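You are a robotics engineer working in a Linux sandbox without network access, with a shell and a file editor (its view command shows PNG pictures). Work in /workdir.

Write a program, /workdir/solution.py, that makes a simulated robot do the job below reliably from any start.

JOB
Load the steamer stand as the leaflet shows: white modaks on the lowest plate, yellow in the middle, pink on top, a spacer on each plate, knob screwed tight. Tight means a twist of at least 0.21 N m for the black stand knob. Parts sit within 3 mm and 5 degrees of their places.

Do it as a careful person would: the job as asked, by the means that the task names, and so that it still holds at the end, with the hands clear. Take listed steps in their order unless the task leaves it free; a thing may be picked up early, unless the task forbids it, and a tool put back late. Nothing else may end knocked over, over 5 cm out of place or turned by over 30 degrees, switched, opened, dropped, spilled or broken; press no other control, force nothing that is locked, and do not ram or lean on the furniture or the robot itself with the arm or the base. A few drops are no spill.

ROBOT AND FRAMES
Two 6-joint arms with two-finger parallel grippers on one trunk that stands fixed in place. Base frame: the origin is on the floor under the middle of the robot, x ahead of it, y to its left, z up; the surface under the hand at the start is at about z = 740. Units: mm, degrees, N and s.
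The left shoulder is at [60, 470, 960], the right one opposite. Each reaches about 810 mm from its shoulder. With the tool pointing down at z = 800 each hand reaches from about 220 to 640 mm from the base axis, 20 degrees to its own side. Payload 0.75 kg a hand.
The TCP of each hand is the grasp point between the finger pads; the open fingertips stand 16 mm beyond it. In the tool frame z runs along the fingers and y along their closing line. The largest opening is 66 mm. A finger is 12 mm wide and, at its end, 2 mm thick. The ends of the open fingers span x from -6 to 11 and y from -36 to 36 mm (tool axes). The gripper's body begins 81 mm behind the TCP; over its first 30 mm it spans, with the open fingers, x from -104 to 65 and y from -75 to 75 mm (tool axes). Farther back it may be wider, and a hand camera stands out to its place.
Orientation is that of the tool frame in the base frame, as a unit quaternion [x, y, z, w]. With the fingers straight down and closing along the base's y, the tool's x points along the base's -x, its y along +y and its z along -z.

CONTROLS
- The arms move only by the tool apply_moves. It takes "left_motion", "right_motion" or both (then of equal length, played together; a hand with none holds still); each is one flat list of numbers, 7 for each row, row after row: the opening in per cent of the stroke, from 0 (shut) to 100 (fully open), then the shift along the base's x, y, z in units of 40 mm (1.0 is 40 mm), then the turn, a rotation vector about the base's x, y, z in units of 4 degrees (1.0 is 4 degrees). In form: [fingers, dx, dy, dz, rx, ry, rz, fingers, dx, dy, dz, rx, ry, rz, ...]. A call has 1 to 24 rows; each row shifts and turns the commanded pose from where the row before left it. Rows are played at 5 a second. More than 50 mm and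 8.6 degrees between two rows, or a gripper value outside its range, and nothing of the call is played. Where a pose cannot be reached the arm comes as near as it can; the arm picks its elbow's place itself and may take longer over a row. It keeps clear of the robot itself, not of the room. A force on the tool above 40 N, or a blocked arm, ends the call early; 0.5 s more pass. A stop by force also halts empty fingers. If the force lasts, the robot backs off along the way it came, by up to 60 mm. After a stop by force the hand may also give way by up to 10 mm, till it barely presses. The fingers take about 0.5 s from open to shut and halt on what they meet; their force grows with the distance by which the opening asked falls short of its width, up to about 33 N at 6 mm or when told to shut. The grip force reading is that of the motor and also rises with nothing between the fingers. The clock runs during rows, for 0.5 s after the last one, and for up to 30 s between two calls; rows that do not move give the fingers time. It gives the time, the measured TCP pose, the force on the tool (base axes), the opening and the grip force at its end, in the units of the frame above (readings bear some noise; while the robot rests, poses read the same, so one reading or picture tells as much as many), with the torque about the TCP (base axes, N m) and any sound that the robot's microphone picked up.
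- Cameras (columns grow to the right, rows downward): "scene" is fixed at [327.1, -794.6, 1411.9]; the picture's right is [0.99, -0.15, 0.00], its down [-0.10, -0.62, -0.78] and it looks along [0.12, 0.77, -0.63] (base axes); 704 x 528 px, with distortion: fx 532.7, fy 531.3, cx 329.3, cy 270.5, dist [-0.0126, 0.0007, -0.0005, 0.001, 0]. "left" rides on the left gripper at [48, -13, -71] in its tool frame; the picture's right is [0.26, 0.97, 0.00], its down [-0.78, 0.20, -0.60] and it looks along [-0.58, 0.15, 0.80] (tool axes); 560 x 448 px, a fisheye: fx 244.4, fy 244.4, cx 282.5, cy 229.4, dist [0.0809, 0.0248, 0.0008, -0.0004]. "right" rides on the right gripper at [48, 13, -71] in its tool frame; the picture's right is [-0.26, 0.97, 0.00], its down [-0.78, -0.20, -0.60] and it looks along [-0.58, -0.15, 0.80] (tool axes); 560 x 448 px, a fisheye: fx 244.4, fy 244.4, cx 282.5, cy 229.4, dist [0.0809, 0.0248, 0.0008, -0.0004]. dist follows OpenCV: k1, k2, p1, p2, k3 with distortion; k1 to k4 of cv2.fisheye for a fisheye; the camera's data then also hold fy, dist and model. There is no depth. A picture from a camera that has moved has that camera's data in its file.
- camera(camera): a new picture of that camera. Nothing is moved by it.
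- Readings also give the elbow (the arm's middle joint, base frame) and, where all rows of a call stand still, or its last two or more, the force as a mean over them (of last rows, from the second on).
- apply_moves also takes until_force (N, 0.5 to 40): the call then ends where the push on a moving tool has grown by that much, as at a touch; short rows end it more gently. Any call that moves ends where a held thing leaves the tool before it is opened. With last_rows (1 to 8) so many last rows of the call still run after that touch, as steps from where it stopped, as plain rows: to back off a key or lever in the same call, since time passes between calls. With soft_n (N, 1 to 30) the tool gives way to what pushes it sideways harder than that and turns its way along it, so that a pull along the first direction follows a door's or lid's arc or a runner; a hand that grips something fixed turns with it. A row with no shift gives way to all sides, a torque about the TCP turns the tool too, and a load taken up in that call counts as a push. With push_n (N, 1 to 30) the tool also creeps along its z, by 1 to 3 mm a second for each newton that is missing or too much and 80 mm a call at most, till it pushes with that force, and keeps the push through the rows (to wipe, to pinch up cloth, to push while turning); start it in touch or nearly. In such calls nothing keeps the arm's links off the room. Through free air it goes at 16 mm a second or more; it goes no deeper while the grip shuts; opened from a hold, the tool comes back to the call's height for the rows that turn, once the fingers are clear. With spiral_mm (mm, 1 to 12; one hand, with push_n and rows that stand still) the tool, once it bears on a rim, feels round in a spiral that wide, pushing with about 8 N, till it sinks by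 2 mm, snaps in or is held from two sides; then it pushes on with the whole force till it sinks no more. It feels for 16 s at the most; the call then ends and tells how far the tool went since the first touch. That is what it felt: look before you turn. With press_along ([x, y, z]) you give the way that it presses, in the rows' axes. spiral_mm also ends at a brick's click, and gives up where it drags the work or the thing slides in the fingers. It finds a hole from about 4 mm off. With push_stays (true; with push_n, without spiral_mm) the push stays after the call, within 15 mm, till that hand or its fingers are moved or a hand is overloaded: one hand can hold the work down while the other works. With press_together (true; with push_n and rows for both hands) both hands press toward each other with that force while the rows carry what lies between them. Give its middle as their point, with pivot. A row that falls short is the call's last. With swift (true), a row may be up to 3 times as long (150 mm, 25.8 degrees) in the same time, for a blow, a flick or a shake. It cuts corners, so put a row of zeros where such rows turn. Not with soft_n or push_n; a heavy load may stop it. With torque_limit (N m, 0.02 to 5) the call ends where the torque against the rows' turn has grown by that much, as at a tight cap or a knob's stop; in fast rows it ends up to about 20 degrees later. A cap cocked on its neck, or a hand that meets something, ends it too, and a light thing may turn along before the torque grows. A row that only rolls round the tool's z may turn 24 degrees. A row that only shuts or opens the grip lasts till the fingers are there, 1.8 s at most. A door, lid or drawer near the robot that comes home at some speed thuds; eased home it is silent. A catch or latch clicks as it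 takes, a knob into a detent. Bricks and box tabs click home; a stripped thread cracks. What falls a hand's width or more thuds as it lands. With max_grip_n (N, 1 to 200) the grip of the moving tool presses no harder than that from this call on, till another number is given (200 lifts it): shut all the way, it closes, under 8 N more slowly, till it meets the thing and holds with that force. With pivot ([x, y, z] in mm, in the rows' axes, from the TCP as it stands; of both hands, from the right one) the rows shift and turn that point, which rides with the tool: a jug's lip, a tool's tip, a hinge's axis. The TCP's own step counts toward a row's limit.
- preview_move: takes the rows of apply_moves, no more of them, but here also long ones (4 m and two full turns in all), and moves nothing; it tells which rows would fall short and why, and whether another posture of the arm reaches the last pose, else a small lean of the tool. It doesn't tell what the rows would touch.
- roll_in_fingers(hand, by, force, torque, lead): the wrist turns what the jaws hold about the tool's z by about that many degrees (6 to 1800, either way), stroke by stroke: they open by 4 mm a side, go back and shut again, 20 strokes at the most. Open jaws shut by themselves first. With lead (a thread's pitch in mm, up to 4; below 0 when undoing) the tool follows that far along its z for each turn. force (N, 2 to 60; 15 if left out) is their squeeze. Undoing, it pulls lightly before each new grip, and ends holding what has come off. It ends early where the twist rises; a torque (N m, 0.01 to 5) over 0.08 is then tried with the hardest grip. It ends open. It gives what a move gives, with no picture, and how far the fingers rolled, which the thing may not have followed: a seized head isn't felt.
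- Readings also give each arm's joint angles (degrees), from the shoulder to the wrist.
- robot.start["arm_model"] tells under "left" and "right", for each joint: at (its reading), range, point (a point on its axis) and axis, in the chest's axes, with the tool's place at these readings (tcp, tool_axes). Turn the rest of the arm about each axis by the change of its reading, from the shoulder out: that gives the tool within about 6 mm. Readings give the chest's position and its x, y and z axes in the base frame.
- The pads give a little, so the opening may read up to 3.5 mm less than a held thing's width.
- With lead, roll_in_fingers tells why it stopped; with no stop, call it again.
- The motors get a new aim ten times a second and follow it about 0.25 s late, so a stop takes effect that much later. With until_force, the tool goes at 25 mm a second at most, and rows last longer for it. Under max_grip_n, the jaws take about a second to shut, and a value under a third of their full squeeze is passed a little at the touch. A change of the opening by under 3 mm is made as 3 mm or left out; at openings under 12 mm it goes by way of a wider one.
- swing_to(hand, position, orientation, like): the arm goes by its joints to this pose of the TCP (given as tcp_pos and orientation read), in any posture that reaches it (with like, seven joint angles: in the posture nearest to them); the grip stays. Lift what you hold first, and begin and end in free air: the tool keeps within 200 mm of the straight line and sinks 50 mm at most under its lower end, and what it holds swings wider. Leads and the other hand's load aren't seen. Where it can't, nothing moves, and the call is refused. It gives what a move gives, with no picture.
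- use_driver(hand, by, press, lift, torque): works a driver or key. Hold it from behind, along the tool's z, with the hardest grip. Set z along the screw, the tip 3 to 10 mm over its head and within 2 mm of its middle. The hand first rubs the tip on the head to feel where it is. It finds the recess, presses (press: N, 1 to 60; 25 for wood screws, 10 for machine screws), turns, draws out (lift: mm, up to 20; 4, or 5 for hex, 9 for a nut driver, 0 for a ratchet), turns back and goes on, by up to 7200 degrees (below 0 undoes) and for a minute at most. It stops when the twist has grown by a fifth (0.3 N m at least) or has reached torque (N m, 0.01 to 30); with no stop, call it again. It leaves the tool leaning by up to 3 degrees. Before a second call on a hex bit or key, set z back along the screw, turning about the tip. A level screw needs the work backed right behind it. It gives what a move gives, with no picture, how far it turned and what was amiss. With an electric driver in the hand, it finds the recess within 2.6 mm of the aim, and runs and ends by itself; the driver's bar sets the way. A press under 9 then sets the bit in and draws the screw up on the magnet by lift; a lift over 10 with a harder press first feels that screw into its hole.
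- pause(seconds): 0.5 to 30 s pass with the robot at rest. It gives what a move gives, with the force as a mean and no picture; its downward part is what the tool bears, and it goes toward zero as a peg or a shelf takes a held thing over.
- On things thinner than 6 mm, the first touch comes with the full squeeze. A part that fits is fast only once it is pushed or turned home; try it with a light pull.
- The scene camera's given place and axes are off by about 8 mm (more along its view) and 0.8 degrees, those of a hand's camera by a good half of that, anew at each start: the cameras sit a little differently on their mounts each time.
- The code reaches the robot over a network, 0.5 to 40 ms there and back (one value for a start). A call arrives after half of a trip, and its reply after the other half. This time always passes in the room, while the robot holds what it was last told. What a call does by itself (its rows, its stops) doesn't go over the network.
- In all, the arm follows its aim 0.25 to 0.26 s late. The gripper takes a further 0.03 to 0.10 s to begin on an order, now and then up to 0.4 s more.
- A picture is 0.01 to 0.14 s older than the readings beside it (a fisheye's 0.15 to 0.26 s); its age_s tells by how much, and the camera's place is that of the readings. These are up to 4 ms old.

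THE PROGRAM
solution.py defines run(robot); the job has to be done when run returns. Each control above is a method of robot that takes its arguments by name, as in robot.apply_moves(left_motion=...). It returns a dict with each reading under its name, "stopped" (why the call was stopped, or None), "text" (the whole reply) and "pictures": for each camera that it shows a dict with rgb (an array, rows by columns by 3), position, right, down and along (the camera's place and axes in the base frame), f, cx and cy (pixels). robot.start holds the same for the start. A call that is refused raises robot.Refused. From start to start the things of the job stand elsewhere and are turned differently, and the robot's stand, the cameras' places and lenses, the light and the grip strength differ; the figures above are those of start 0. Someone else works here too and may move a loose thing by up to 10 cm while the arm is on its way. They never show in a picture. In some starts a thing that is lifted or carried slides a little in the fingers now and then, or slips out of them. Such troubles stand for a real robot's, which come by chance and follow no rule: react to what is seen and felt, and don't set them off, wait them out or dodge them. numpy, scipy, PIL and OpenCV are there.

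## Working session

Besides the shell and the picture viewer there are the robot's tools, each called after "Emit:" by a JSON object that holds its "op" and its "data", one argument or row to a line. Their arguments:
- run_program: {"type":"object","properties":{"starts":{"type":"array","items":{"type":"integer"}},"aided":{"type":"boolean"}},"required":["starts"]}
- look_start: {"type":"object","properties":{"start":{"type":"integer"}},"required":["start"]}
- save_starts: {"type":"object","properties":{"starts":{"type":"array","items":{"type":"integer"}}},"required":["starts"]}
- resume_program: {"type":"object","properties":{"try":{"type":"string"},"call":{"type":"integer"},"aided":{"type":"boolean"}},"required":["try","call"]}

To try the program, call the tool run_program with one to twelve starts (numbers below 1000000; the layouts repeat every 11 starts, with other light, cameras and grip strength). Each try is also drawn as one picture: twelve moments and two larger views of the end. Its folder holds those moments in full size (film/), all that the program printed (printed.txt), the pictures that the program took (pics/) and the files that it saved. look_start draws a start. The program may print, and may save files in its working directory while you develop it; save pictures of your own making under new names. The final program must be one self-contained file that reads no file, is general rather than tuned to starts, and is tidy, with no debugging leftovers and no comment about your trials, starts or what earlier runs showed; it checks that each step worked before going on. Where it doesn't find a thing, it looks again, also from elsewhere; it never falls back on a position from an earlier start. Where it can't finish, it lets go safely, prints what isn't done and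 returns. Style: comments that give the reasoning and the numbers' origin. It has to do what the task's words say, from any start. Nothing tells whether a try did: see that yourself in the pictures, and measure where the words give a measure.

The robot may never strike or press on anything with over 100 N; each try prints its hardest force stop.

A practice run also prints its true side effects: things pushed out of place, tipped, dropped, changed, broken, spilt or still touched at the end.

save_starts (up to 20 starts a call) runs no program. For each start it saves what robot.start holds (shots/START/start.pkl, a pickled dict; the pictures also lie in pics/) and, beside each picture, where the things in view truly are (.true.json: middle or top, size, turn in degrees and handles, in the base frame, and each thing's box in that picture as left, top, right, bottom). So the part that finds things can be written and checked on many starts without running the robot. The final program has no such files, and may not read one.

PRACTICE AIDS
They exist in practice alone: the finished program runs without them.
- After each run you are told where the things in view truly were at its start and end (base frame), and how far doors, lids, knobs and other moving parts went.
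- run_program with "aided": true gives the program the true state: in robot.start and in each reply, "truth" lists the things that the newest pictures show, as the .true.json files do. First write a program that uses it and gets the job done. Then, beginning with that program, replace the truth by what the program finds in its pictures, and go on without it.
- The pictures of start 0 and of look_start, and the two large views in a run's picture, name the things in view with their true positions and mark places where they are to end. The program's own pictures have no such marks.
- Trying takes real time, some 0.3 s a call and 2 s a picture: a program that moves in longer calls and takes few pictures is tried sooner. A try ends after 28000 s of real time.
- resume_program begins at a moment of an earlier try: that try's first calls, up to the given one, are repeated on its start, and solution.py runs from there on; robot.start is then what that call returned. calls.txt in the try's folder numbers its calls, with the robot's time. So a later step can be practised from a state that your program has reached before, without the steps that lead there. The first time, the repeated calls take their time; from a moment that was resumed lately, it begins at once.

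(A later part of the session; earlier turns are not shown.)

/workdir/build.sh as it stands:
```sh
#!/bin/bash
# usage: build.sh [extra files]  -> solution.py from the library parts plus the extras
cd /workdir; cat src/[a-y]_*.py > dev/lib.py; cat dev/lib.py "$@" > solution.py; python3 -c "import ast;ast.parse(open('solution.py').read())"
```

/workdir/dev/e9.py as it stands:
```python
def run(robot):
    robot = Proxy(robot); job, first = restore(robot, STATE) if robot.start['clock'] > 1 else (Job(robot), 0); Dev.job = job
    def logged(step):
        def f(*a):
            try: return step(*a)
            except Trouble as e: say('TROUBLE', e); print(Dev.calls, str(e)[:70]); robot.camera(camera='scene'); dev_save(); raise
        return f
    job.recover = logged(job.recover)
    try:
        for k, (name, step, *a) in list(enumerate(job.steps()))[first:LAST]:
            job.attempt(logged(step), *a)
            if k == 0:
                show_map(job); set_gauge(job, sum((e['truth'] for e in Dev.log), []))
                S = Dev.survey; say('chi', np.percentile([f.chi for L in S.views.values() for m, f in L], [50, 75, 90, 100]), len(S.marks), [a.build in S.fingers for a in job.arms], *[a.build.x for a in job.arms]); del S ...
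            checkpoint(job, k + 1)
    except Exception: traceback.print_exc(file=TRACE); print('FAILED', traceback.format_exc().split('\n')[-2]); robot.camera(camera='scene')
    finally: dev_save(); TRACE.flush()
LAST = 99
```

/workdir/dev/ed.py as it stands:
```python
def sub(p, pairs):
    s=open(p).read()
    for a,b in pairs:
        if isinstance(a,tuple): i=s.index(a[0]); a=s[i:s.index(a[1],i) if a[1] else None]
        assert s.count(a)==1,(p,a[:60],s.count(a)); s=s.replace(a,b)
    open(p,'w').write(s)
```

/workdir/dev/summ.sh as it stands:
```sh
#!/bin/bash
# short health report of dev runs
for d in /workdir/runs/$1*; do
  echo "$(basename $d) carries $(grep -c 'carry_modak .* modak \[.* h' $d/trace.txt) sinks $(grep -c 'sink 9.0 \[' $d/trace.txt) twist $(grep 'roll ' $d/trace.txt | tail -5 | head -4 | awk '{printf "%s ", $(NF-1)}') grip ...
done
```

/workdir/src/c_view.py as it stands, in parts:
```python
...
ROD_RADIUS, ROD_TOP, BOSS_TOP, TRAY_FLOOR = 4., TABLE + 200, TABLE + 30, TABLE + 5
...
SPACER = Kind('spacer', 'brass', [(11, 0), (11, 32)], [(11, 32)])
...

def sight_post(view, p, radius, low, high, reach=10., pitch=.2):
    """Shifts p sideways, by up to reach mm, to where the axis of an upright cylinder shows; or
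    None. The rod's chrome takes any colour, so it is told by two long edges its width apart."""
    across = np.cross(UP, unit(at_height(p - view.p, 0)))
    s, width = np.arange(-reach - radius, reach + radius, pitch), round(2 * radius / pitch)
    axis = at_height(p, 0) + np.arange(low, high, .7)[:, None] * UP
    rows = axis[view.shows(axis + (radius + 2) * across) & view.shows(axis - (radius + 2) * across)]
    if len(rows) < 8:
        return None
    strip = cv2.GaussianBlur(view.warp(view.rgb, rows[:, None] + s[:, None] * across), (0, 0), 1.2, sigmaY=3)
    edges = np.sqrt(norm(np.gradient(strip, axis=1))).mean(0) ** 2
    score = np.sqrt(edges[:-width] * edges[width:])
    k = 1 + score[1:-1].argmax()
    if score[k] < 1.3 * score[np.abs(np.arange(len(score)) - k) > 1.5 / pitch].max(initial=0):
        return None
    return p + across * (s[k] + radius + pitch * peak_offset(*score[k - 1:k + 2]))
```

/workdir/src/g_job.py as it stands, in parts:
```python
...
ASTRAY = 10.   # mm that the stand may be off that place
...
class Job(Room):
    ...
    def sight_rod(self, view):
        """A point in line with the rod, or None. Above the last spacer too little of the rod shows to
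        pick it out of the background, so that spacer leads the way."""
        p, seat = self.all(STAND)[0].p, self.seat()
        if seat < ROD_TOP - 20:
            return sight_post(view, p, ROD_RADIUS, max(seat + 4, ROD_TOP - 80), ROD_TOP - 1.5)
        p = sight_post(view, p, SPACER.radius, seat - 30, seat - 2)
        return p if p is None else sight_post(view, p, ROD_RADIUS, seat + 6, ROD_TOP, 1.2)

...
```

```bash
cd /workdir && cat dev/ed.py && python3 - <<'EOF'
import sys; sys.path.insert(0,'dev')
from ed import sub
sub('src/g_job.py', [('''        """A point in line with the rod, or None. Above the last spacer too little of the rod shows to
        pick it out of the background, so that spacer leads the way."""''',
'''        """A point in line with the rod, or None. A rod at the rim of the search may be placed a whole
        width off, so that rim lies well beyond where the stand may be. Above the last spacer too
        little of the rod shows to pick it out of the background, so that spacer leads the way."""'''),
('max(seat + 4, ROD_TOP - 80), ROD_TOP - 1.5)', 'max(seat + 4, ROD_TOP - 80), ROD_TOP - 1.5, ASTRAY + 3 * ROD_RADIUS)'),
("p = sight_post(view, p, SPACER.radius, seat - 30, seat - 2)", "p = sight_post(view, p, SPACER.radius, seat - 30, seat - 2, 10)")])
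sub('src/c_view.py', [("def sight_post(view, p, radius, low, high, reach=10., pitch=.2):","def sight_post(view, p, radius, low, high, reach, pitch=.2):")])
EOF
./build.sh; grep -n sight_post solution.py; awk 'length>120' solution.py | wc -l; python3 -m pyflakes solution.py 2>&1 | head; cat src/d_survey.py src/e_plan.py src/f_room.py
```

```text
def sub(p, pairs):
    s=open(p).read()
    for a,b in pairs:
        if isinstance(a,tuple): i=s.index(a[0]); a=s[i:s.index(a[1],i) if a[1] else None]
        assert s.count(a)==1,(p,a[:60],s.count(a)); s=s.replace(a,b)
    open(p,'w').write(s)
906:def sight_post(view, p, radius, low, high, reach, pitch=.2):
1662:            return sight_post(view, p, ROD_RADIUS, max(seat + 4, ROD_TOP - 80), ROD_TOP - 1.5, ASTRAY + 3 * ROD_RADIUS)
1663:        p = sight_post(view, p, SPACER.radius, seat - 30, seat - 2, 10)
1664:        return p if p is None else sight_post(view, p, ROD_RADIUS, seat + 6, ROD_TOP, 1.2)
0
python3.13: No module named pyflakes


# --------------------------------------------------------------- calibration

class Mark:
    """A plate at rest on the table: x, y, z and its turn about the vertical."""

    def __init__(self, fit):
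        p, R = fit.pose()
        self.x = np.array([p[0], p[1], TABLE, bearing(R[:, 0])])
        self.guess = self.x.copy()


class Survey:
    """Finds both arms' errors and the places of the plates together, by least squares over all
    sightings so far: a plate at rest has to come out at one place from every view."""

    VIEW_SCATTER = np.diag([.3, .3, .3, .08, .08, .08]) ** 2   # play that no reading shows

    def __init__(self, builds):
        self.builds, self.views, self.marks = builds, {}, []
        self.fingers = {}

    def add(self, fit, within=80.):
        p = fit.pose()[0]
        mark = min(self.marks, key=lambda mark: norm(mark.x[:2] - p[:2]), default=None)
        if mark is None or norm(mark.x[:2] - p[:2]) >= within:
            mark = Mark(fit)
            self.marks.append(mark)
        self.views.setdefault(fit.view, []).append((mark, fit))

    def split_moved(self, view):
        """A plate that does not fit its mark at all has been moved, and gets a new one."""
        for mark, fit in [sighting for sighting in self.views[view] if sighting[1].chi > 40]:
            self.views[view].remove((mark, fit))
            fit.doubt = 1.
            self.add(fit, 0)
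            self.solve(3)

    def equations(self, view, sightings, slot, size):
        """The gaps between sightings and marks, their slopes and covariance, for one view."""
        eye, axes, slope = view.build.camera(view.q)
        both, gaps, J, G, blocks = np.kron(np.eye(2), axes), [], [], [], []
        for mark, fit in sightings:
            arm, seen_R = axes @ fit.local_p, axes @ fit.local_R
            yaw = mark.x[3] + 90 * np.round((bearing(seen_R[:, 0]) - mark.x[3]) / 90)
            carry = np.block([[np.eye(3), -skew(arm) * DEG], [np.zeros((3, 3)), np.eye(3)]])
            row = np.zeros((6, size))
            row[:, slot[view.build]] = carry @ slope
            row[:, slot[mark]] = -np.eye(6)[:, [0, 1, 2, 5]]
            gaps.append(np.r_[eye + arm - mark.x[:3], rotvec(seen_R @ rz(-yaw))])
            blocks.append(both @ fit.covariance @ both.T)
            J.append(row)
            G.append(carry)
        return gaps, J, G, blocks

    def solve(self, rounds=2):
        owners, slot, size = self.builds + self.marks, {}, 0
        for owner in owners:
            slot[owner] = slice(size, size + len(owner.x))
            size += len(owner.x)
        mean, weight = np.zeros(size), np.zeros(size)
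        for build in self.builds:
            weight[slot[build]] = build.SPREAD ** -2.
        for mark in self.marks:
            mean[slot[mark]], weight[slot[mark]] = mark.guess, np.array([1e3, 1e3, .3, 1e3]) ** -2
        for _ in range(rounds):
            x = np.concatenate([owner.x for owner in owners])
            H, g = np.diag(weight), weight * (mean - x)
            for build, fit in self.fingers.items():
                p, R = fit.in_tool()
                J = np.zeros((6, size))
                J[:, slot[build]][:, 11:17] = np.block([[np.eye(3), -skew(p - build.lens()[0]) * DEG],
                                                        [np.zeros((3, 3)), np.eye(3)]])
                WJ = J / np.array([[.3], [.3], [.4], [.5], [.5], [.25]]) ** 2
                H += J.T @ WJ
                g -= WJ.T @ np.r_[p, rotvec(R)]
            for view, sightings in self.views.items():
                gaps, J, G, blocks = self.equations(view, sightings, slot, size)
                C = block_diag(*[block * fit.doubt for block, (_, fit) in zip(blocks, sightings)])
                C += np.vstack(G) @ self.VIEW_SCATTER @ np.vstack(G).T
                WJ = np.linalg.solve(C, np.vstack(J))
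                H += np.vstack(J).T @ WJ
                g -= WJ.T @ np.concatenate(gaps)
                view.equations = gaps, J, G, blocks
            step = np.linalg.solve(H, g)
            for owner in owners:
                owner.x += step[slot[owner]]
            # A sighting that stays far off its mark counts for less in the next round.
            for view, sightings in self.views.items():
                for (_, fit), gap, row, carry, block in zip(sightings, *view.equations):
                    left = gap + row @ step
                    fit.chi = left @ np.linalg.solve(block + carry @ self.VIEW_SCATTER @ carry.T, left) / len(left)
                    fit.doubt = max(1., fit.chi / 3) ** 2


# ------------------------------------------------------------------ planning
# Obstacles are upright columns (x, y, radius, top); the hand is a cloud of points.

def box_points(x, y, z, pitch=12.):
    """Points on the faces of a box, given by its three spans."""
    axes = [np.linspace(low, high, int(np.ceil((high - low) / pitch)) + 1) for low, high in (x, y, z)]
    grid = np.stack(np.meshgrid(*axes), -1).reshape(-1, 3)
    return grid[np.any((grid == grid.min(0)) | (grid == grid.max(0)), 1)]


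def finger_points():
    """The finger on the +y side with the jaws shut: a wedge that widens and thickens from its tip."""
    points = []
    for back in (0, 5, 10, 16, 23, 31, 40, 50, 60, 70, 82, 94):
        across = np.linspace(max(-2.5 - .35 * back, -30), 9 + .22 * back, 2 + back // 14)
        points += [(x, y, 16 - back) for x in across
                   for y in np.linspace(.1 * back, min(2.5 + .42 * back, 27), 2 + back // 40)]
    return np.array(points)


def hand_points(side):
    """Rail, motor, wrist, the housing on the -x side and the fisheye on its stalk (tool frame)."""
    right = np.vstack([box_points((-21, 21), (-76, 76), (-105, -80)),
                       *(ring(31, z, 16) for z in range(-93, -147, -13)),
                       box_points((-33, 33), (-33, 33), (-230, -146), 22),
                       box_points((-106, -32), (-22, 22), (-146, -101), 15),
                       box_points((43, 66), (0, 26), (-100, -77)),
                       box_points((20, 40), (7, 19), (-106, -88)),
                       box_points((20, 34), (-12, 7), (-106, -93))])
    return right if side == 'right' else right * [1, -1, 1]


FINGER, HANDS = finger_points(), {side: hand_points(side) for side in SHOULDER}


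def hand_shape(side, opening, carried=()):
    finger = FINGER + [0, opening / 2, 0]
    return np.vstack([HANDS[side], finger, finger * [1, -1, 1], np.reshape(carried, (-1, 3))])


def gap(points, columns):
    """The least distance from the points to the columns and the robot's base, up to 40 mm."""
    least = np.maximum(points[:, 0] - TRUNK_FRONT, points[:, 2] - TRUNK_TOP).min()
    columns = np.reshape(columns, (-1, 4))
    low, high, reach = points.min(0), points.max(0), columns[:, 2:3] + 40
    near = columns[np.all((columns[:, :2] + reach > low[:2]) & (columns[:, :2] - reach < high[:2]), 1)
                   & (columns[:, 3] + 40 > low[2])]
    if len(near):
        x, y, z = points[points[:, 2] < near[:, 3].max() + 40].T[:, :, None]
        out, over = np.hypot(x - near[:, 0], y - near[:, 1]) - near[:, 2], z - near[:, 3]
        least = np.where((out > 0) & (over > 0), np.hypot(out, over), np.maximum(out, over)).min(initial=least)
    return min(least, 40.)


def strain(q):
    """How bad a posture is: nought for an easy one, one at the edge of what works. Near full
    stretch friction reads as a large force, a straight wrist cannot be steered, and folded up
    the arm meets its own base."""
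    if q is None:
        return np.inf
    excess = [(60 - q[2]) / 24, (q[2] - 130) / 18, (q[1] - 60) / 9.5, (28 - q[4]) / 22, (q[4] - 108) / 14,
              (abs(q[3]) - 145) / 23, (abs(q[5]) - 145) / 23]
    return max(0, *excess) ** 2


def hardship(arm, p, R, rise, shape, columns):
    """How bad it is to come straight down by rise to a pose: one is the edge of what works, be
    it by strain or by coming within 4 mm of something."""
    cost = max(strain(arm.build.joints(p + z * UP, R)) for z in np.linspace(0, rise, 2 + int(rise / 70)))
    return cost if cost > 1 else cost + (max(0, 16 - gap(shape @ R.T + p, columns)) / 12) ** 2


def route(arm, goal, columns, shape, margin=22.):
    """Joint waypoints to the goal that keep hand and forearm clear: the shortest way through
    places above the start and the goal and through postures with the arm drawn in."""
    def room(q):
        p, R, points, axes = arm.build.chain(q)
        forearm = np.linspace(points[2], points[3], 12)[:, None] + np.outer([-30, 0, 30], axes[1]) - 40 * UP
        cloud = np.vstack([shape @ R.T + p, *forearm])
        return min(gap(cloud, columns), cloud[:, 2].min() - TABLE)

    def lifted(q):
        """Postures above q and to its sides, drawn in toward the shoulder where the arm is too short."""
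        p, R = arm.build.tool(q)
        inward = unit(at_height(SHOULDER[arm.side] - p, 0))
        for z, aside in itertools.product((830, 900, 985, 1030), (0, -45, 45)):
            for back in (0, 25, 50, 90) if z > p[2] + 20 else ():
                above = arm.build.joints(at_height(p, z) + back * inward + aside * np.cross(UP, inward), R)
                if strain(above) < 1.5 and np.abs(above - q).max() < 150:
                    yield above
                    break

    def clear(a, b):
        # Close to its ends the way may be as tight as they are.
        for q in np.linspace(a, b, int(np.abs((b - a) / [1, 1, 1.5, 4, 3, 5]).max()) + 2)[1:]:
            p = arm.build.tool(q)[0]
            if room(q) < min(margin, *(least - 2 + norm(p - end) / 6 for end, least in ends)):
                return False
        return True

    ends = [(arm.build.tool(q)[0], room(q)) for q in (arm.q, goal)]
    drawn_in = [np.r_[swing, bend, q[3:]] for q in (arm.q, goal) for bend in ((0, 90), (-25, 105))
                for swing in (arm.q[0], goal[0], 0)]
    nodes = [goal, arm.q, *lifted(arm.q), *lifted(goal), *drawn_in]
    length = norm((np.array(nodes)[:, None] - nodes) * [8, 8, 6, 2, 3, 1]) + 10
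    queue, reached = [(0., 0., [1, 1])], set()
    while queue:
        _, so_far, way = heapq.heappop(queue)
        if way[-1] in reached or not clear(nodes[way[-2]], nodes[way[-1]]):
            continue
        if way[-1] == 0:
            return [nodes[k] for k in way[1:]]
        reached.add(way[-1])
        for k, more in enumerate(length[way[-1]]):
            heapq.heappush(queue, (so_far + more + length[k, 0], so_far + more, way + [k]))
    if margin > 12:
        return route(arm, goal, columns, shape, margin - 7)
    raise Trouble(f'the {arm.side} arm finds no free way')


# ------------------------------------------------------- what stands where

class Thing:
    def __init__(self, kind, p, R=np.eye(3)):
        self.kind, self.p, self.R = kind, p, R
        self.checked = True   # seen since it was last let go

    def columns(self):
        return [[*self.p[:2], radius, self.p[2] + top] for radius, top in self.kind.steps]


def refit(view, kind, p, R, prior, reach, squeeze=np.eye(3)):
    """A part's pose from a close view, given one that may be reach mm off; or None. Between the
    fingers only a plate's nearest six holes may show, and a modak's colour is lost in the shade."""
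    if kind is PLATE:
        far = np.clip(reach * view.focal[0] / norm(p - view.p), 6, 16)
        fits = [fit_plate(view, p, R, prior, *way) for way in ((5, False), (min(far, 12), False), (far, True))]
        least = 5 if len(open_holes(view, p, R)) > 7 else 4
        return max((fit for fit in fits if fit and fit.holes >= least), key=lambda fit: fit.holes, default=None)
    fit = (fit_modak(view, kind, p, R, prior, reach, squeeze) if kind in MODAKS
           else fit_solid(view, kind, p, R, prior, reach))
    least = .2 if kind in MODAKS and norm(p - view.build.tool(view.q)[0]) < 40 else .6
    return fit if fit and fit.seen > .25 and fit.share > .25 and fit.fill > least else None


class Room:
    """The two arms and what is known of the things around them."""

    # x, y, heading and tilt of the hand for views from above its half of the table; the first
    # is also where it waits. The right arm's are the mirror image.
    OVERVIEW = [(320, 400, -15, 0), (520, 400, -8, 15), (510, 150, -35, 15), (340, 110, -52, 5)]
    OVERVIEW_HEIGHT = ROD_TOP + 65
    GRID = np.arange(200., 900, 5), np.arange(-700., 700, 5)

    def __init__(self, robot):
        self.robot = robot
        self.left, self.right = self.arms = [Arm(robot, side) for side in SHOULDER]
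        self.loose, self.loaded = [], []
        self.bare = 0.   # for each place of the grid, whether the bare table has been seen there
        self.again, self.whim, self.dice = False, 0., np.random.default_rng(0)

    def all(self, kind):
        return [thing for thing in self.loose if thing.kind is kind]

    def columns(self, *without):
        """Till the stand is found, anything may be as high as its rod."""
        unknown = [] if self.all(STAND) else [[0, 0, 2000, ROD_TOP]]
        return unknown + [column for thing in self.loose + self.loaded if thing not in without
                          for column in thing.columns()]

    def shape(self, arm):
        carried = arm.held.kind.underside @ arm.hold[1].T + arm.hold[0] if arm.held else ()
        return hand_shape(arm.side, arm.opening, carried)

    def go(self, arm, p, R, margin=22.):
        if arm.adrift:
            arm.anchor()
        arm.sweep(route(arm, arm.joints(p, R), self.columns(), self.shape(arm), margin))

    def go_over(self, arm, x, y, heading, tilt):
        mirror = 1 if arm is self.left else -1
        self.go(arm, np.array([x, mirror * y, self.OVERVIEW_HEIGHT]), pointing(mirror * heading, tilt))

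    def park(self, arm):
        """Hard pushes shift the commanded pose by a little, so it is set anew here."""
        self.go_over(arm, *self.OVERVIEW[0])
        arm.anchor()

    def overview(self, arm, shift=(0, 0, 0, 0)):
        views = []
        for place in self.OVERVIEW:
            self.go_over(arm, *np.add(place, shift))
            views.append(arm.look())
        return views

    def note(self, view):
        """Brings the map up to date: drops what the view shows to be gone, adds what it shows."""
        view.place()
        self.bare = np.maximum(self.bare, view.plan(view.colours['table'], *self.GRID, TABLE))
        for thing in list(self.loose):
            inside = thing.p + thing.kind.middle + ring(.6 * thing.kind.radius, 0, 12)
            inside = inside[view.shows(inside)]
            if (len(inside) > 5 and norm((thing.p - view.p)[:2]) < 400
                    and sample(view.ground(thing.kind), view.project(inside)).mean() > .4):
                self.loose.remove(thing)
        stack = [column for thing in self.loaded for column in thing.columns()]
        for kind in KINDS:
            # What steel mirrors may pass for a part, and an upright spacer for a fallen one.
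            surer = KINDS[:-1] if kind is FALLEN else KINDS[:min(KINDS.index(kind), 2)]
            for fit in detect(view, kind):
                p, R = fit.pose()
                clash = [thing for thing in self.loose
                         if norm((thing.p - p)[:2]) < .8 * (thing.kind.radius + kind.radius)]
                if (gap(np.linspace(view.p, p + kind.middle, 40), stack) < 0
                        or any(thing.kind in surer for thing in clash)):
                    continue
                thing = next((thing for thing in clash if thing.kind is kind), Thing(kind, p))
                thing.p, thing.R = at_height(p, kind.floor), rz(bearing(R[:, 0]))
                self.loose = [other for other in self.loose if other not in clash] + [thing]

    def search(self, arm, shift=(0, 0, 0, 0)):
        for view in self.overview(arm, shift):
            self.note(view)

    def find(self, arm, kind, wanted=1):
        """The loose parts of a kind; if too few are known, it looks from two sets of places."""
        for shift in (0, 0, 0, 0), (-25, 50, 30, 0):
            if len(self.all(kind)) < wanted:
                self.search(arm, shift)
        if not self.all(kind):
            raise Trouble(f'no {kind.name} is in sight')
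        return self.all(kind)

    # The readings put a hand centimetres off its true place, so both arms are first calibrated
    # on the plates, whose holes give a full pose in every view.

    def calibrate(self, survey, view):
        view.place()
        known = sum(other.build is view.build for other in survey.views) > 2
        for p, R in plate_candidates(view, view.p, 520, TABLE + np.array([0] if known else [-30, 0, 30])):
            fit = fit_plate(view, p, R, spread(30, 30, 30, 6, 6, 10))
            if fit and fit.holes >= 16:
                survey.add(fit)
        if view in survey.views:
            survey.solve(3)
            survey.split_moved(view)

    def vantage(self, arm, place, distance, heading, tilt, roll):
        """A hand pose that has a place in view above the fingers, leaning further if need be."""
        lens_p, lens_R = arm.build.lens()
        for more in range(0, 45, 5):
            R = pointing(bearing(place - SHOULDER[arm.side]) + heading * (1 - more / 50), tilt + more, roll)
            p = place - (distance + 2 * more) * unit(R @ lens_R @ [0, -.3, 1]) - R @ lens_p
            if strain(arm.build.joints(p, R)) < .8 and gap(self.shape(arm) @ R.T + p, self.columns()) > 35:
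                return p, R
        return None

    def go_see(self, arm, place, wishes):
        """Goes to the first of these vantages that can be had, and tells whether there is one."""
        pose = next(filter(None, (self.vantage(arm, place, *wish) for wish in wishes)), None)
        if pose:
            self.go(arm, *pose)
        return bool(pose)

    def survey(self):
        survey, views = Survey([arm.build for arm in self.arms]), []
        for arm in self.arms:
            self.park(arm)
        for arm in self.arms:
            arm.build.balance = arm.build.balance * white_balance(arm.look())
            views += self.overview(arm)
            self.park(arm)
            fingers = fit_fingers(views[-4:])
            if fingers:
                survey.fingers[arm.build] = fingers
            for view in views[-4:]:
                self.calibrate(survey, view)
        for view in views:
            self.note(view)
        if not survey.marks:
            raise Trouble('no plate is in sight')
        for arm in self.arms:
            wanted = [(0, 230, 0, 10, 0), (0, 220, 35, 35, 0), (0, 220, -35, 35, 0),
                      (0, 240, 0, 15, 90), (0, 240, 0, 15, -90), (0, 240, 0, 20, 150)]
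            for rank, *wish in wanted + [(1, 200, 0, 30, 0), (2, 200, 0, 30, 0)] * (arm is self.left):
                plates = sorted((plate.p for plate in self.all(PLATE)), key=lambda p: norm(p - SHOULDER[arm.side]))
                pose = rank < len(plates) and self.vantage(arm, plates[rank], *wish)
                if pose:
                    self.go(arm, *pose, 35)
                    views.append(arm.look())
                    self.calibrate(survey, views[-1])
                    self.note(views[-1])
            self.park(arm)
        self.loose, self.bare = [], 0.
        for view in views:
            self.note(view)
```

```bash
cd /workdir && cp solution.py dev/final_c.py && ./build.sh dev/z_dev.py dev/e9.py
```

```text
(no output)
```

Emit:
{"op": "run_program", "data": {
  "starts": [312,313,314,315,316,317]
}}

```text
start 312: the program ran to its end; ended at 1653 s after 812 calls; force stops 0; side effects: none; picture: runs/048_start312/film.png
truly, at the start (base frame, mm): steamer stand foot middle [529.0, -82.0, 840.0], turned 57.0 degrees; steamer plate middle [410.0, 126.0, 750.0], turned -90.0 degrees; brass spacer middle [479.0, 320.0, 756.0], turned 104.0 degrees; white modak middle [484.0, -390.0, 764.0], turned -16.0 degrees; white modak middle [483.0, -246.0, 764.0], turned -90.0 degrees; white modak middle [699.0, -245.0, 764.0], turned -117.0 degrees; white modak middle [699.0, -317.0, 764.0], turned -80.0 degrees; steamer plate middle [616.0, 159.0, 750.0], turned -78.0 degrees; brass spacer middle [427.0, 244.0, 756.0], turned -132.0 degrees; yellow modak middle [700.0, -389.0, 764.0], turned -43.0 degrees; yellow modak middle [627.0, -317.0, 764.0], turned 169.0 degrees; yellow modak middle [556.0, -389.0, 764.0], turned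 95.0 degrees; yellow modak middle [627.0, -245.0, 764.0], turned 132.0 degrees; steamer plate middle [754.0, 402.0, 750.0], turned -121.0 degrees; brass spacer middle [592.0, 347.0, 756.0], turned 82.0 degrees; pink modak middle [555.0, -245.0, 764.0], turned 21.0 degrees
truly, at the end (base frame, mm): steamer stand foot middle [316.0, -25.0, 840.0], turned 77.0 degrees; steamer plate middle [316.0, -24.0, 780.0], turned 151.0 degrees; white modak middle [267.0, -38.0, 794.0], turned 43.0 degrees; white modak middle [330.0, -72.0, 794.0], turned -9.0 degrees; steamer plate middle [316.0, -24.0, 832.0], turned 150.0 degrees; yellow modak middle [328.0, -72.0, 846.0], turned -158.0 degrees; yellow modak middle [268.0, -37.0, 846.0], turned -103.0 degrees; steamer plate middle [316.0, -24.0, 884.0], turned 150.0 degrees; brass spacer middle [316.0, -25.0, 910.0], turned 34.0 degrees; pink modak middle [328.0, -74.0, 897.0], turned 26.0 degrees; pink modak middle [267.0, -37.0, 897.0], turned 39.0 degrees; pink modak middle [303.0, 24.0, 897.0], turned -81.0 degrees; pink modak middle [364.0, -11.0, 897.0], turned 120.0 degrees; black stand knob middle [316.0, -25.0, 939.0], turned -72.0 degrees; steel tray with a banana leaf middle [591.0, -317.0, 744.0], turned -90.0 degrees
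74 the left arm was stopped: stopped in row 7 (left hand): the held thing

start 313: the program ran to its end; ended at 1500 s after 743 calls; force stops 0; side effects: none; picture: runs/048_start313/film.png
truly, at the start (base frame, mm): steamer stand foot middle [453.0, 35.0, 840.0], turned -114.0 degrees; steamer plate middle [513.0, 245.0, 750.0], turned -105.0 degrees; brass spacer middle [528.0, 527.0, 756.0], turned -122.0 degrees; white modak middle [474.0, -321.0, 764.0], turned -23.0 degrees; white modak middle [492.0, -178.0, 764.0], turned -97.0 degrees; white modak middle [706.0, -205.0, 764.0], turned -124.0 degrees; white modak middle [697.0, -277.0, 764.0], turned -87.0 degrees; steamer plate middle [737.0, 226.0, 750.0], turned -72.0 degrees; brass spacer middle [535.0, 377.0, 756.0], turned -67.0 degrees; yellow modak middle [688.0, -348.0, 764.0], turned -50.0 degrees; yellow modak middle [626.0, -268.0, 764.0], turned 162.0 degrees; yellow modak middle [545.0, -330.0, 764.0], turned 88.0 degrees; yellow modak middle [635.0, -196.0, 764.0], turned 125.0 degrees; steamer plate middle [773.0, 467.0, 750.0], turned -37.0 degrees; brass spacer middle [374.0, 381.0, 756.0], turned 3.0 degrees; pink modak middle [564.0, -187.0, 764.0], turned 14.0 degrees
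truly, at the end (base frame, mm): steamer stand foot middle [316.0, -22.0, 840.0], turned -132.0 degrees; steamer plate middle [317.0, -21.0, 780.0], turned 150.0 degrees; brass spacer middle [317.0, -22.0, 910.0], turned -122.0 degrees; white modak middle [269.0, -34.0, 794.0], turned 121.0 degrees; white modak middle [329.0, -71.0, 794.0], turned 20.0 degrees; steamer plate middle [317.0, -22.0, 884.0], turned -125.0 degrees; yellow modak middle [323.0, -70.0, 846.0], turned -133.0 degrees; yellow modak middle [267.0, -30.0, 846.0], turned -147.0 degrees; yellow modak middle [366.0, -14.0, 846.0], turned -89.0 degrees; steamer plate middle [316.0, -22.0, 832.0], turned -126.0 degrees; pink modak middle [308.0, 27.0, 897.0], turned 61.0 degrees; pink modak middle [268.0, -30.0, 897.0], turned 128.0 degrees; pink modak middle [325.0, -70.0, 897.0], turned 142.0 degrees; pink modak middle [366.0, -13.0, 897.0], turned 101.0 degrees; black stand knob middle [316.0, -22.0, 939.0], turned -118.0 degrees; steel tray with a banana leaf middle [590.0, -263.0, 744.0], turned -97.0 degrees

start 314: the program ran to its end; ended at 2050 s after 978 calls; force stops 0; side effects: none; picture: runs/048_start314/film.png
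truly, at the start (base frame, mm): steamer stand foot middle [646.0, -110.0, 840.0], turned 93.0 degrees; steamer plate middle [388.0, 36.0, 750.0], turned 47.0 degrees; brass spacer middle [370.0, 220.0, 756.0], turned -30.0 degrees; white modak middle [488.0, -421.0, 764.0], turned -12.0 degrees; white modak middle [478.0, -277.0, 764.0], turned -86.0 degrees; white modak middle [694.0, -263.0, 764.0], turned -113.0 degrees; white modak middle [698.0, -335.0, 764.0], turned -76.0 degrees; steamer plate middle [680.0, 85.0, 750.0], turned -70.0 degrees; brass spacer middle [417.0, 232.0, 756.0], turned -122.0 degrees; yellow modak middle [703.0, -406.0, 764.0], turned -39.0 degrees; yellow modak middle [627.0, -339.0, 764.0], turned 173.0 degrees; yellow modak middle [560.0, -416.0, 764.0], turned 99.0 degrees; yellow modak middle [622.0, -268.0, 764.0], turned 136.0 degrees; steamer plate middle [696.0, 284.0, 750.0], turned -54.0 degrees; brass spacer middle [486.0, 381.0, 756.0], turned -152.0 degrees; pink modak middle [550.0, -272.0, 764.0], turned 25.0 degrees
truly, at the end (base frame, mm): steamer stand foot middle [301.0, -10.0, 840.0], turned 124.0 degrees; steamer plate middle [301.0, -11.0, 780.0], turned -29.0 degrees; white modak middle [253.0, -23.0, 794.0], turned 130.0 degrees; white modak middle [314.0, -58.0, 794.0], turned -8.0 degrees; steamer plate middle [300.0, -10.0, 884.0], turned -31.0 degrees; yellow modak middle [310.0, -61.0, 846.0], turned -167.0 degrees; yellow modak middle [252.0, -19.0, 846.0], turned -70.0 degrees; yellow modak middle [352.0, -2.0, 846.0], turned -82.0 degrees; steamer plate middle [301.0, -10.0, 832.0], turned -124.0 degrees; brass spacer middle [301.0, -10.0, 910.0], turned 90.0 degrees; pink modak middle [312.0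, -58.0, 897.0], turned 156.0 degrees; pink modak middle [252.0, -21.0, 897.0], turned 37.0 degrees; pink modak middle [290.0, 39.0, 897.0], turned -67.0 degrees; pink modak middle [348.0, 2.0, 897.0], turned 131.0 degrees; black stand knob middle [301.0, -10.0, 939.0], turned -7.0 degrees; steel tray with a banana leaf middle [591.0, -342.0, 744.0], turned -86.0 degrees
69 the plate is not where it was
517 no plate is within reach
595 no plate is within reach

start 315: the program ran to its end; ended at 1716 s after 845 calls; force stops 0; side effects: none; picture: runs/048_start315/film.png
truly, at the start (base frame, mm): steamer stand foot middle [530.0, 35.0, 840.0], turned -88.0 degrees; steamer plate middle [422.0, 212.0, 750.0], turned -93.0 degrees; brass spacer middle [340.0, 478.0, 756.0], turned 19.0 degrees; white modak middle [344.0, -287.0, 764.0], turned -23.0 degrees; white modak middle [362.0, -144.0, 764.0], turned -97.0 degrees; white modak middle [576.0, -172.0, 764.0], turned -124.0 degrees; white modak middle [567.0, -243.0, 764.0], turned -87.0 degrees; steamer plate middle [686.0, 221.0, 750.0], turned -87.0 degrees; brass spacer middle [606.0, 418.0, 756.0], turned -158.0 degrees; yellow modak middle [558.0, -314.0, 764.0], turned -50.0 degrees; yellow modak middle [496.0, -234.0, 764.0], turned 162.0 degrees; yellow modak middle [415.0, -296.0, 764.0], turned 88.0 degrees; yellow modak middle [505.0, -162.0, 764.0], turned 125.0 degrees; steamer plate middle [741.0, 465.0, 750.0], turned 13.0 degrees; brass spacer middle [486.0, 395.0, 756.0], turned -65.0 degrees; pink modak middle [434.0, -153.0, 764.0], turned 14.0 degrees
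truly, at the end (base frame, mm): steamer stand foot middle [307.0, -13.0, 840.0], turned -123.0 degrees; steamer plate middle [306.0, -12.0, 780.0], turned 149.0 degrees; brass spacer middle [306.0, -12.0, 910.0], turned -161.0 degrees; white modak middle [258.0, -24.0, 794.0], turned 121.0 degrees; white modak middle [294.0, 35.0, 794.0], turned -67.0 degrees; white modak middle [317.0, -61.0, 794.0], turned 38.0 degrees; steamer plate middle [306.0, -13.0, 832.0], turned 150.0 degrees; yellow modak middle [293.0, 37.0, 846.0], turned -58.0 degrees; yellow modak middle [258.0, -26.0, 846.0], turned -67.0 degrees; yellow modak middle [356.0, -1.0, 846.0], turned -123.0 degrees; yellow modak middle [319.0, -61.0, 846.0], turned 161.0 degrees; steamer plate middle [307.0, -12.0, 884.0], turned -32.0 degrees; pink modak middle [356.0, 0.0, 897.0], turned 169.0 degrees; pink modak middle [318.0, -59.0, 897.0], turned 116.0 degrees; pink modak middle [295.0, 37.0, 897.0], turned 90.0 degrees; pink modak middle [259.0, -23.0, 897.0], turned -79.0 degrees
96 the rod is not where it was
149 the stand is not in its place

start 316: the program ran to its end; ended at 1643 s after 813 calls; force stops 0; side effects: none; picture: runs/048_start316/film.png
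truly, at the start (base frame, mm): steamer stand foot middle [621.0, -119.0, 840.0], turned 1.0 degrees; steamer plate middle [392.0, -23.0, 750.0], turned -89.0 degrees; brass spacer middle [447.0, 168.0, 756.0], turned 138.0 degrees; white modak middle [457.0, -507.0, 764.0], turned -4.0 degrees; white modak middle [426.0, -366.0, 764.0], turned -78.0 degrees; white modak middle [637.0, -320.0, 764.0], turned -105.0 degrees; white modak middle [652.0, -390.0, 764.0], turned -68.0 degrees; steamer plate middle [647.0, 86.0, 750.0], turned -58.0 degrees; brass spacer middle [519.0, 255.0, 756.0], turned 109.0 degrees; yellow modak middle [668.0, -461.0, 764.0], turned -31.0 degrees; yellow modak middle [582.0, -406.0, 764.0], turned -179.0 degrees; yellow modak middle [527.0, -492.0, 764.0], turned 107.0 degrees; yellow modak middle [566.0, -335.0, 764.0], turned 144.0 degrees; steamer plate middle [653.0, 331.0, 750.0], turned -93.0 degrees; brass spacer middle [370.0, 227.0, 756.0], turned -160.0 degrees; pink modak middle [496.0, -351.0, 764.0], turned 33.0 degrees
truly, at the end (base frame, mm): steamer stand foot middle [323.0, -19.0, 840.0], turned 28.0 degrees; steamer plate middle [323.0, -19.0, 832.0], turned -122.0 degrees; white modak middle [275.0, -33.0, 794.0], turned 35.0 degrees; white modak middle [337.0, -68.0, 794.0], turned 39.0 degrees; steamer plate middle [324.0, -19.0, 884.0], turned -121.0 degrees; brass spacer middle [324.0, -19.0, 910.0], turned 128.0 degrees; yellow modak middle [334.0, -67.0, 846.0], turned -95.0 degrees; yellow modak middle [275.0, -31.0, 846.0], turned -63.0 degrees; steamer plate middle [324.0, -20.0, 780.0], turned 151.0 degrees; pink modak middle [312.0, 30.0, 897.0], turned -69.0 degrees; pink modak middle [274.0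, -31.0, 897.0], turned 89.0 degrees; pink modak middle [335.0, -67.0, 897.0], turned 20.0 degrees; pink modak middle [372.0, -9.0, 897.0], turned 152.0 degrees; black stand knob middle [323.0, -19.0, 939.0], turned -96.0 degrees; steel tray with a banana leaf middle [547.0, -413.0, 744.0], turned -78.0 degrees
72 the left arm was stopped: stopped in row 6 (left hand): the held thing

start 317: the program ran to its end; ended at 1750 s after 874 calls; force stops 0; side effects: none; picture: runs/048_start317/film.png
truly, at the start (base frame, mm): steamer stand foot middle [620.0, -84.0, 840.0], turned -124.0 degrees; steamer plate middle [462.0, 125.0, 750.0], turned -81.0 degrees; brass spacer middle [448.0, 333.0, 756.0], turned 11.0 degrees; white modak middle [455.0, -406.0, 764.0], turned -12.0 degrees; white modak middle [446.0, -262.0, 764.0], turned -86.0 degrees; white modak middle [661.0, -248.0, 764.0], turned -113.0 degrees; white modak middle [666.0, -319.0, 764.0], turned -76.0 degrees; steamer plate middle [680.0, 135.0, 750.0], turned -70.0 degrees; brass spacer middle [497.0, 328.0, 756.0], turned -142.0 degrees; yellow modak middle [671.0, -391.0, 764.0], turned -39.0 degrees; yellow modak middle [594.0, -324.0, 764.0], turned 173.0 degrees; yellow modak middle [527.0, -401.0, 764.0], turned 99.0 degrees; yellow modak middle [590.0, -252.0, 764.0], turned 136.0 degrees; steamer plate middle [717.0, 355.0, 750.0], turned -49.0 degrees; brass spacer middle [390.0, 396.0, 756.0], turned -150.0 degrees; pink modak middle [518.0, -257.0, 764.0], turned 25.0 degrees
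truly, at the end (base frame, mm): steamer stand foot middle [307.0, -23.0, 840.0], turned -90.0 degrees; steamer plate middle [307.0, -23.0, 780.0], turned -120.0 degrees; white modak middle [258.0, -36.0, 794.0], turned 156.0 degrees; white modak middle [319.0, -71.0, 794.0], turned -8.0 degrees; steamer plate middle [307.0, -23.0, 832.0], turned -124.0 degrees; brass spacer middle [307.0, -23.0, 910.0], turned -172.0 degrees; yellow modak middle [316.0, -71.0, 846.0], turned 8.0 degrees; yellow modak middle [356.0, -15.0, 846.0], turned 68.0 degrees; yellow modak middle [257.0, -31.0, 846.0], turned 123.0 degrees; steamer plate middle [307.0, -23.0, 884.0], turned -125.0 degrees; pink modak middle [356.0, -15.0, 897.0], turned -180.0 degrees; pink modak middle [298.0, 27.0, 897.0], turned -17.0 degrees; pink modak middle [316.0, -72.0, 897.0], turned -124.0 degrees; pink modak middle [258.0, -33.0, 897.0], turned -50.0 degrees; black stand knob middle [307.0, -23.0, 939.0], turned 25.0 degrees; steel tray with a banana leaf middle [558.0, -327.0, 744.0], turned -86.0 degrees
96 the rod is not where it was
347 the left arm was stopped: stopped in row 8 (left hand): the held thing
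```

```bash
cd /workdir && dev/summ.sh 048; cd runs; for s in 312 316 317; do echo "== $s"; grep -n -B7 -A7 'held thing' 048_start$s/trace.txt | cut -c1-210 | head -24; done
```

```text
048_start312 carries 36 sinks 7 twist 0.39 0.43 0.52 0.57  grip 33.0 knob 7.2 -0.0  worst 1.4 nofit 0 !! 1
048_start313 carries 39 sinks 7 twist 0.41 0.41 0.51 0.56  grip 22.5 knob 6.4 -1.1  worst 2.2 nofit 1 !! 0
048_start314 carries 36 sinks 7 twist 0.41 0.45 0.47 0.48  grip 25.1 knob 7.8 -0.0  worst 1.7 nofit 2 !! 0
048_start315 carries 36 sinks 7 twist 0.35 0.41 0.46 0.47  grip 32.7 knob 6.9 -0.5  worst 1.5 nofit 1 !! 0
048_start316 carries 36 sinks 7 twist 0.39 0.45 0.47 0.50  grip 33.6 knob 7.0 -0.4  worst 1.3 nofit 0 !! 1
048_start317 carries 36 sinks 7 twist 0.11 0.41 0.50 0.53  grip 22.7 knob 7.5 0.4  worst 1.4 nofit 1 !! 1
== 312
12-[64 164s] bring_stand
13-[64 164s] set_aside plate [408.6 129.9 740. ] 
14-[64 164s] take left plate [408.6 129.9 740. ] h-0 t44
15-[67 184s]    sight<take plate [407.6 128.8 739.8] lean 0.3 d [-1.  -1.1 -0.2 -0.3  0.  -0.1] holes 18 
16-[71 192s]    settle True 3 [ 0.2 -0.8 -0.7  0.1 -0.1  0.4]
17-[72 192s]    sight<take plate [407.6 128.6 739.9] lean 0.2 d [ 0.  -0.2  0.1  0.   0.1  0.1] holes 16 
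18-[73 195s]    shut 21.2 32.7 q [ -56.   38.  109.   75.   36. -127.]
19:[74 197s]   !! apply_moves ['stopped in row 7 (left hand): the held thing left the tool; the commanded pose is now the measured one']
20:[74 197s] TROUBLE the left arm was stopped: stopped in row 7 (left hand): the held thing left the tool; the commanded pose is now the measured one
21-[75 197s] recover
22-[76 198s]    shut 0.0 25.7 q [ -56.   31.  110.   68.   38. -117.]
23-[81 209s] search left
24-[91 230s] thread plate 
25-[101 253s] bring_stand
26-[101 253s] set_aside plate [408.8 130.4 740. ] 
27-[101 253s] take left plate [408.8 130.4 740. ] h1 t44
== 316
12-[63 163s] bring_stand
13-[63 163s] set_aside plate [388.2 -28.6 740. ] 
14-[63 163s] take left plate [388.2 -28.6 740. ] h-89 t44
15-[67 183s]    sight<take plate [387.7 -27.5 739.8] lean 0.1 d [-0.5  1.  -0.2  0.1  0.1 -0.3] holes 18 
16-[69 188s]    settle True 1 [-0.8 -0.8  1.2 -0.   0.  -0.4]
17-[70 188s]    sight<take plate [387.9 -28.  740. ] lean 0.1 d [ 0.3 -0.5  0.1 -0.2 -0.   0.2] holes 15 
18-[71 190s]    shut 20.5 33.1 q [-48.  49.  84. -68.  29.  97.]
19:[72 192s]   !! apply_moves ['stopped in row 6 (left hand): the held thing left the tool; the commanded pose is now the measured one']
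20:[72 192s] TROUBLE the left arm was stopped: stopped in row 6 (left hand): the held thing left the tool; the commanded pose is now the measured one
21-[73 192s] recover
22-[74 194s]    shut 0.0 25.7 q [-48.  44.  85. -61.  31.  90.]
23-[79 205s] search left
24-[89 226s] thread plate 
25-[99 250s] bring_stand
26-[99 250s] set_aside plate [387.4 -26.7 740. ] 
27-[99 250s] take left plate [387.4 -26.7 740. ] h-89 t44
== 317
161-[338 739s]    rod -0.03 at 32
162-[338 739s]  -> locate_rod [310.7 -22.3 740. ]
163-[338 739s] take left spacer [455.3 331.9 740. ] h-65 t52
164-[341 746s]    sight<take spacer [455.7 332.  738.6] lean 0.2 d [ 0.4  0.1 -1.4 -0.2 -0.1 -0.6] seen 1.00 share 0.84 fill 0.99 
165-[344 753s]    settle True 2 [ 0.6 -0.6 -0.3  0.  -0.1 -0.5]
166-[345 753s]    sight<take spacer [456.6 331.5 738.8] lean 0.2 d [ 0.8 -0.5  0.3  0.1 -0.2 -0.7] seen 1.00 share 0.78 fill 1.00 
167-[346 755s]    shut 20.2 23.0 q [   3.   36.  123. -101.   51.  145.]
168:[347 758s]   !! apply_moves ['stopped in row 8 (left hand): the held thing left the tool; the commanded pose is now the measured one']
169:[347 758s] TROUBLE the left arm was stopped: stopped in row 8 (left hand): the held thing left the tool; the commanded pose is now the measured one
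170-[348 758s] recover
171-[349 759s]    shut 0.0 15.4 q [  3.  27. 125. -94.  50. 135.]
172-[354 770s] search left
173-[364 790s] thread spacer 
174-[369 800s] set_aside fallen spacer [462.9 299.6 739.6] 
175-[369 800s] take left fallen spacer [462.9 299.6 739.6] h-92 t40
176-[372 807s]    sight<take fallen spacer [460.7 298.  739.9] lean 0.0 d [-2.2 -1.6  0.3  0.   0.   0.8] seen 1.00 share 0.42 fill 1.00 
```

```bash
cd /workdir/runs; echo == 314; sed -n 11,22p 048_start314/trace.txt | cut -c1-170; grep -n -B4 -A10 'no plate is within' 048_start314/trace.txt | cut -c1-170; echo == 315;  sed -n 11,52p 048_start315/trace.txt | cut -c1-170
```

```text
== 314
[63 162s] thread plate 
[63 162s] bring_stand
[63 162s] set_aside plate [396.5  26.5 740. ] 
[63 162s] take left plate [396.5  26.5 740. ] h-14 t44
[66 180s]    sight<take plate [395.1  25.9 739.7] lean 0.4 d [-1.4 -0.6 -0.3 -0.4  0.1 -0.1] holes 19 
[68 185s]    settle True 1 [ 0.3 -0.1 -0.5 -0.   0.  -0.4]
[69 185s]    sight<take plate NO FIT [395.1  25.9 739.7] 
[69 185s] TROUBLE the plate is not where it was
[70 185s] recover
[74 196s] search left
[84 217s] thread plate 
[94 241s] bring_stand
258-[503 1093s]    sight<draw_in plate [689.9  71.7 739.7] lean 0.1 d [ 0.   1.2 -0.3  0.  -0.1  0.1] holes 23 
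259-[504 1095s]    shut 0.0 19.3 q [-37.  54.  59.  34.  37. -41.]
260-[506 1102s]    sink 22.0 [ 0.1 -0.5 -4.7] F [-1.3, -0.6, 7.0]
261-[509 1111s] search left
262:[517 1128s] TROUBLE no plate is within reach
263-[518 1128s] recover
264-[518 1128s] search left
265-[528 1153s] search right
266-[538 1173s] thread plate 
267-[544 1189s] draw_in plate [690.   70.1 740. ] 
268-[547 1196s]    sight<draw_in plate [690.8  70.3 740. ] lean 0.2 d [ 0.8  0.2  0.  -0.  -0.2  0.4] holes 24 
269-[548 1198s]    shut 0.0 18.7 q [-38.  54.  60.  34.  37. -42.]
270-[550 1204s]    sink 16.0 [-0.9 -0.1 -5.7] F [-1.2, 0.2, 3.2]
271-[553 1213s] search left
272-[561 1230s] draw_in plate [691.1  69.9 740. ] 
--
278-[581 1280s]    sight<draw_in plate [691.7  70.2 739.9] lean 0.1 d [ 1.8  0.  -0.1  0.  -0.1  0.1] holes 24 
279-[582 1282s]    shut 0.0 20.4 q [-37.  55.  59.  34.  37. -42.]
280-[584 1288s]    sink 22.0 [ 0.1 -0.5 -5.6] F [-6.1, 4.8, 7.0]
281-[587 1298s] search left
282:[595 1314s] TROUBLE no plate is within reach
283-[596 1314s] recover
284-[596 1314s] search left
285-[606 1340s] search right
286-[616 1360s] thread plate 
287-[622 1376s] draw_in plate [691.8  69.3 740. ] 
288-[625 1383s]    sight<draw_in plate [691.8  68.7 739.8] lean 0.1 d [ 0.1 -0.6 -0.2 -0.1 -0.1 -0.2] holes 24 
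289-[626 1385s]    shut 0.0 19.4 q [-37.  55.  58.  33.  38. -41.]
290-[628 1391s]    sink 16.0 [-1.1  0.7 -7.9] F [2.5, -1.9, 1.2]
291-[631 1400s] search left
292-[639 1416s] locate_rod h0 t44
== 315
[64 160s] thread plate 
[64 160s] bring_stand
[67 179s]    sight<bring_stand stand [534.5  41.1 741.1] lean 0.3 d [-0.3  1.2  1.1 -0.   0.3  1.5] seen 1.00 share 0.94 fill 1.00 
[70 188s]    shut 7.6 33.1 q [-32.  54.  69. -67.  42. 101.]
[86 224s] locate_rod h-90 t52
[88 229s]    rod None
[90 231s]    rod None
[92 234s]    rod None
[94 237s]    rod None
[96 240s]    rod None
[96 240s] TROUBLE the rod is not where it was
[97 240s] recover
[101 250s] search left
[111 271s] thread plate 
[121 294s] bring_stand
[124 300s]    sight<bring_stand stand [373.6   1.9 740.3] lean 0.3 d [ 2.3 -1.9  0.3 -0.3 -0.   0.5] seen 1.00 share 0.78 fill 1.00 
[127 310s]    shut 7.4 33.2 q [-41.  49.  78. -63.  59. 117.]
[142 346s] locate_rod h-120 t52
[145 352s]    rod -0.23 at -42
[147 355s]    rod -0.03 at -24
[149 358s]    rod 0.17 at -5
[149 358s]  -> locate_rod [302.7 -20.4 740. ]
[149 358s] TROUBLE the stand is not in its place
[150 358s] recover
[155 370s] search left
[165 390s] thread plate 
[175 414s] bring_stand
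[178 420s]    sight<bring_stand stand [300.8 -25.4 740. ] lean 0.2 d [-1.  -4.4  0.  -0.2 -0.  -0.3] seen 1.00 share 0.91 fill 1.00 
[181 429s]    shut 7.6 33.0 q [  47.   35.  109.   89.   43. -133.]
[190 448s] locate_rod h-90 t52
[192 454s]    rod -1.56 at -12
[194 456s]    rod -0.32 at 6
[196 459s]    rod 1.23 at 25
[196 459s]  -> locate_rod [311.9  -9.5 740. ]
[196 459s] take left plate [425.  216.2 740. ] h28 t52
[200 468s]    sight<take plate [424.7 215.1 739.9] lean 0.1 d [-0.4 -1.2 -0.1 -0.  -0.1 -0.1] holes 18 
[202 473s]    settle True 1 [-0.2 -0.3 -0.8  0.1 -0.1 -0.4]
[203 473s]    sight<take plate [424.7 215.2 740.1] lean 0.1 d [0.1 0.1 0.2 0.1 0.  0.2] holes 12 
[204 476s]    shut 21.2 32.8 q [ -56.   42.  107.   73.   55. -139.]
[206 478s]    check_hold<take plate [424.7 216.9 787.9] lean 0.4 d [-0.   0.  -0.   0.   0.   0.1] holes 12 hold [17.4  0.  16. ] 
[208 489s] enter left  h-90 t52
[209 489s]    check_hold<enter plate [310.6  -8.5 963.7] lean 0.4 d [ 0.   0.2 -0.2  0.1  0.  -0.1] holes 12 hold [17.6  0.1 16. ] 
```

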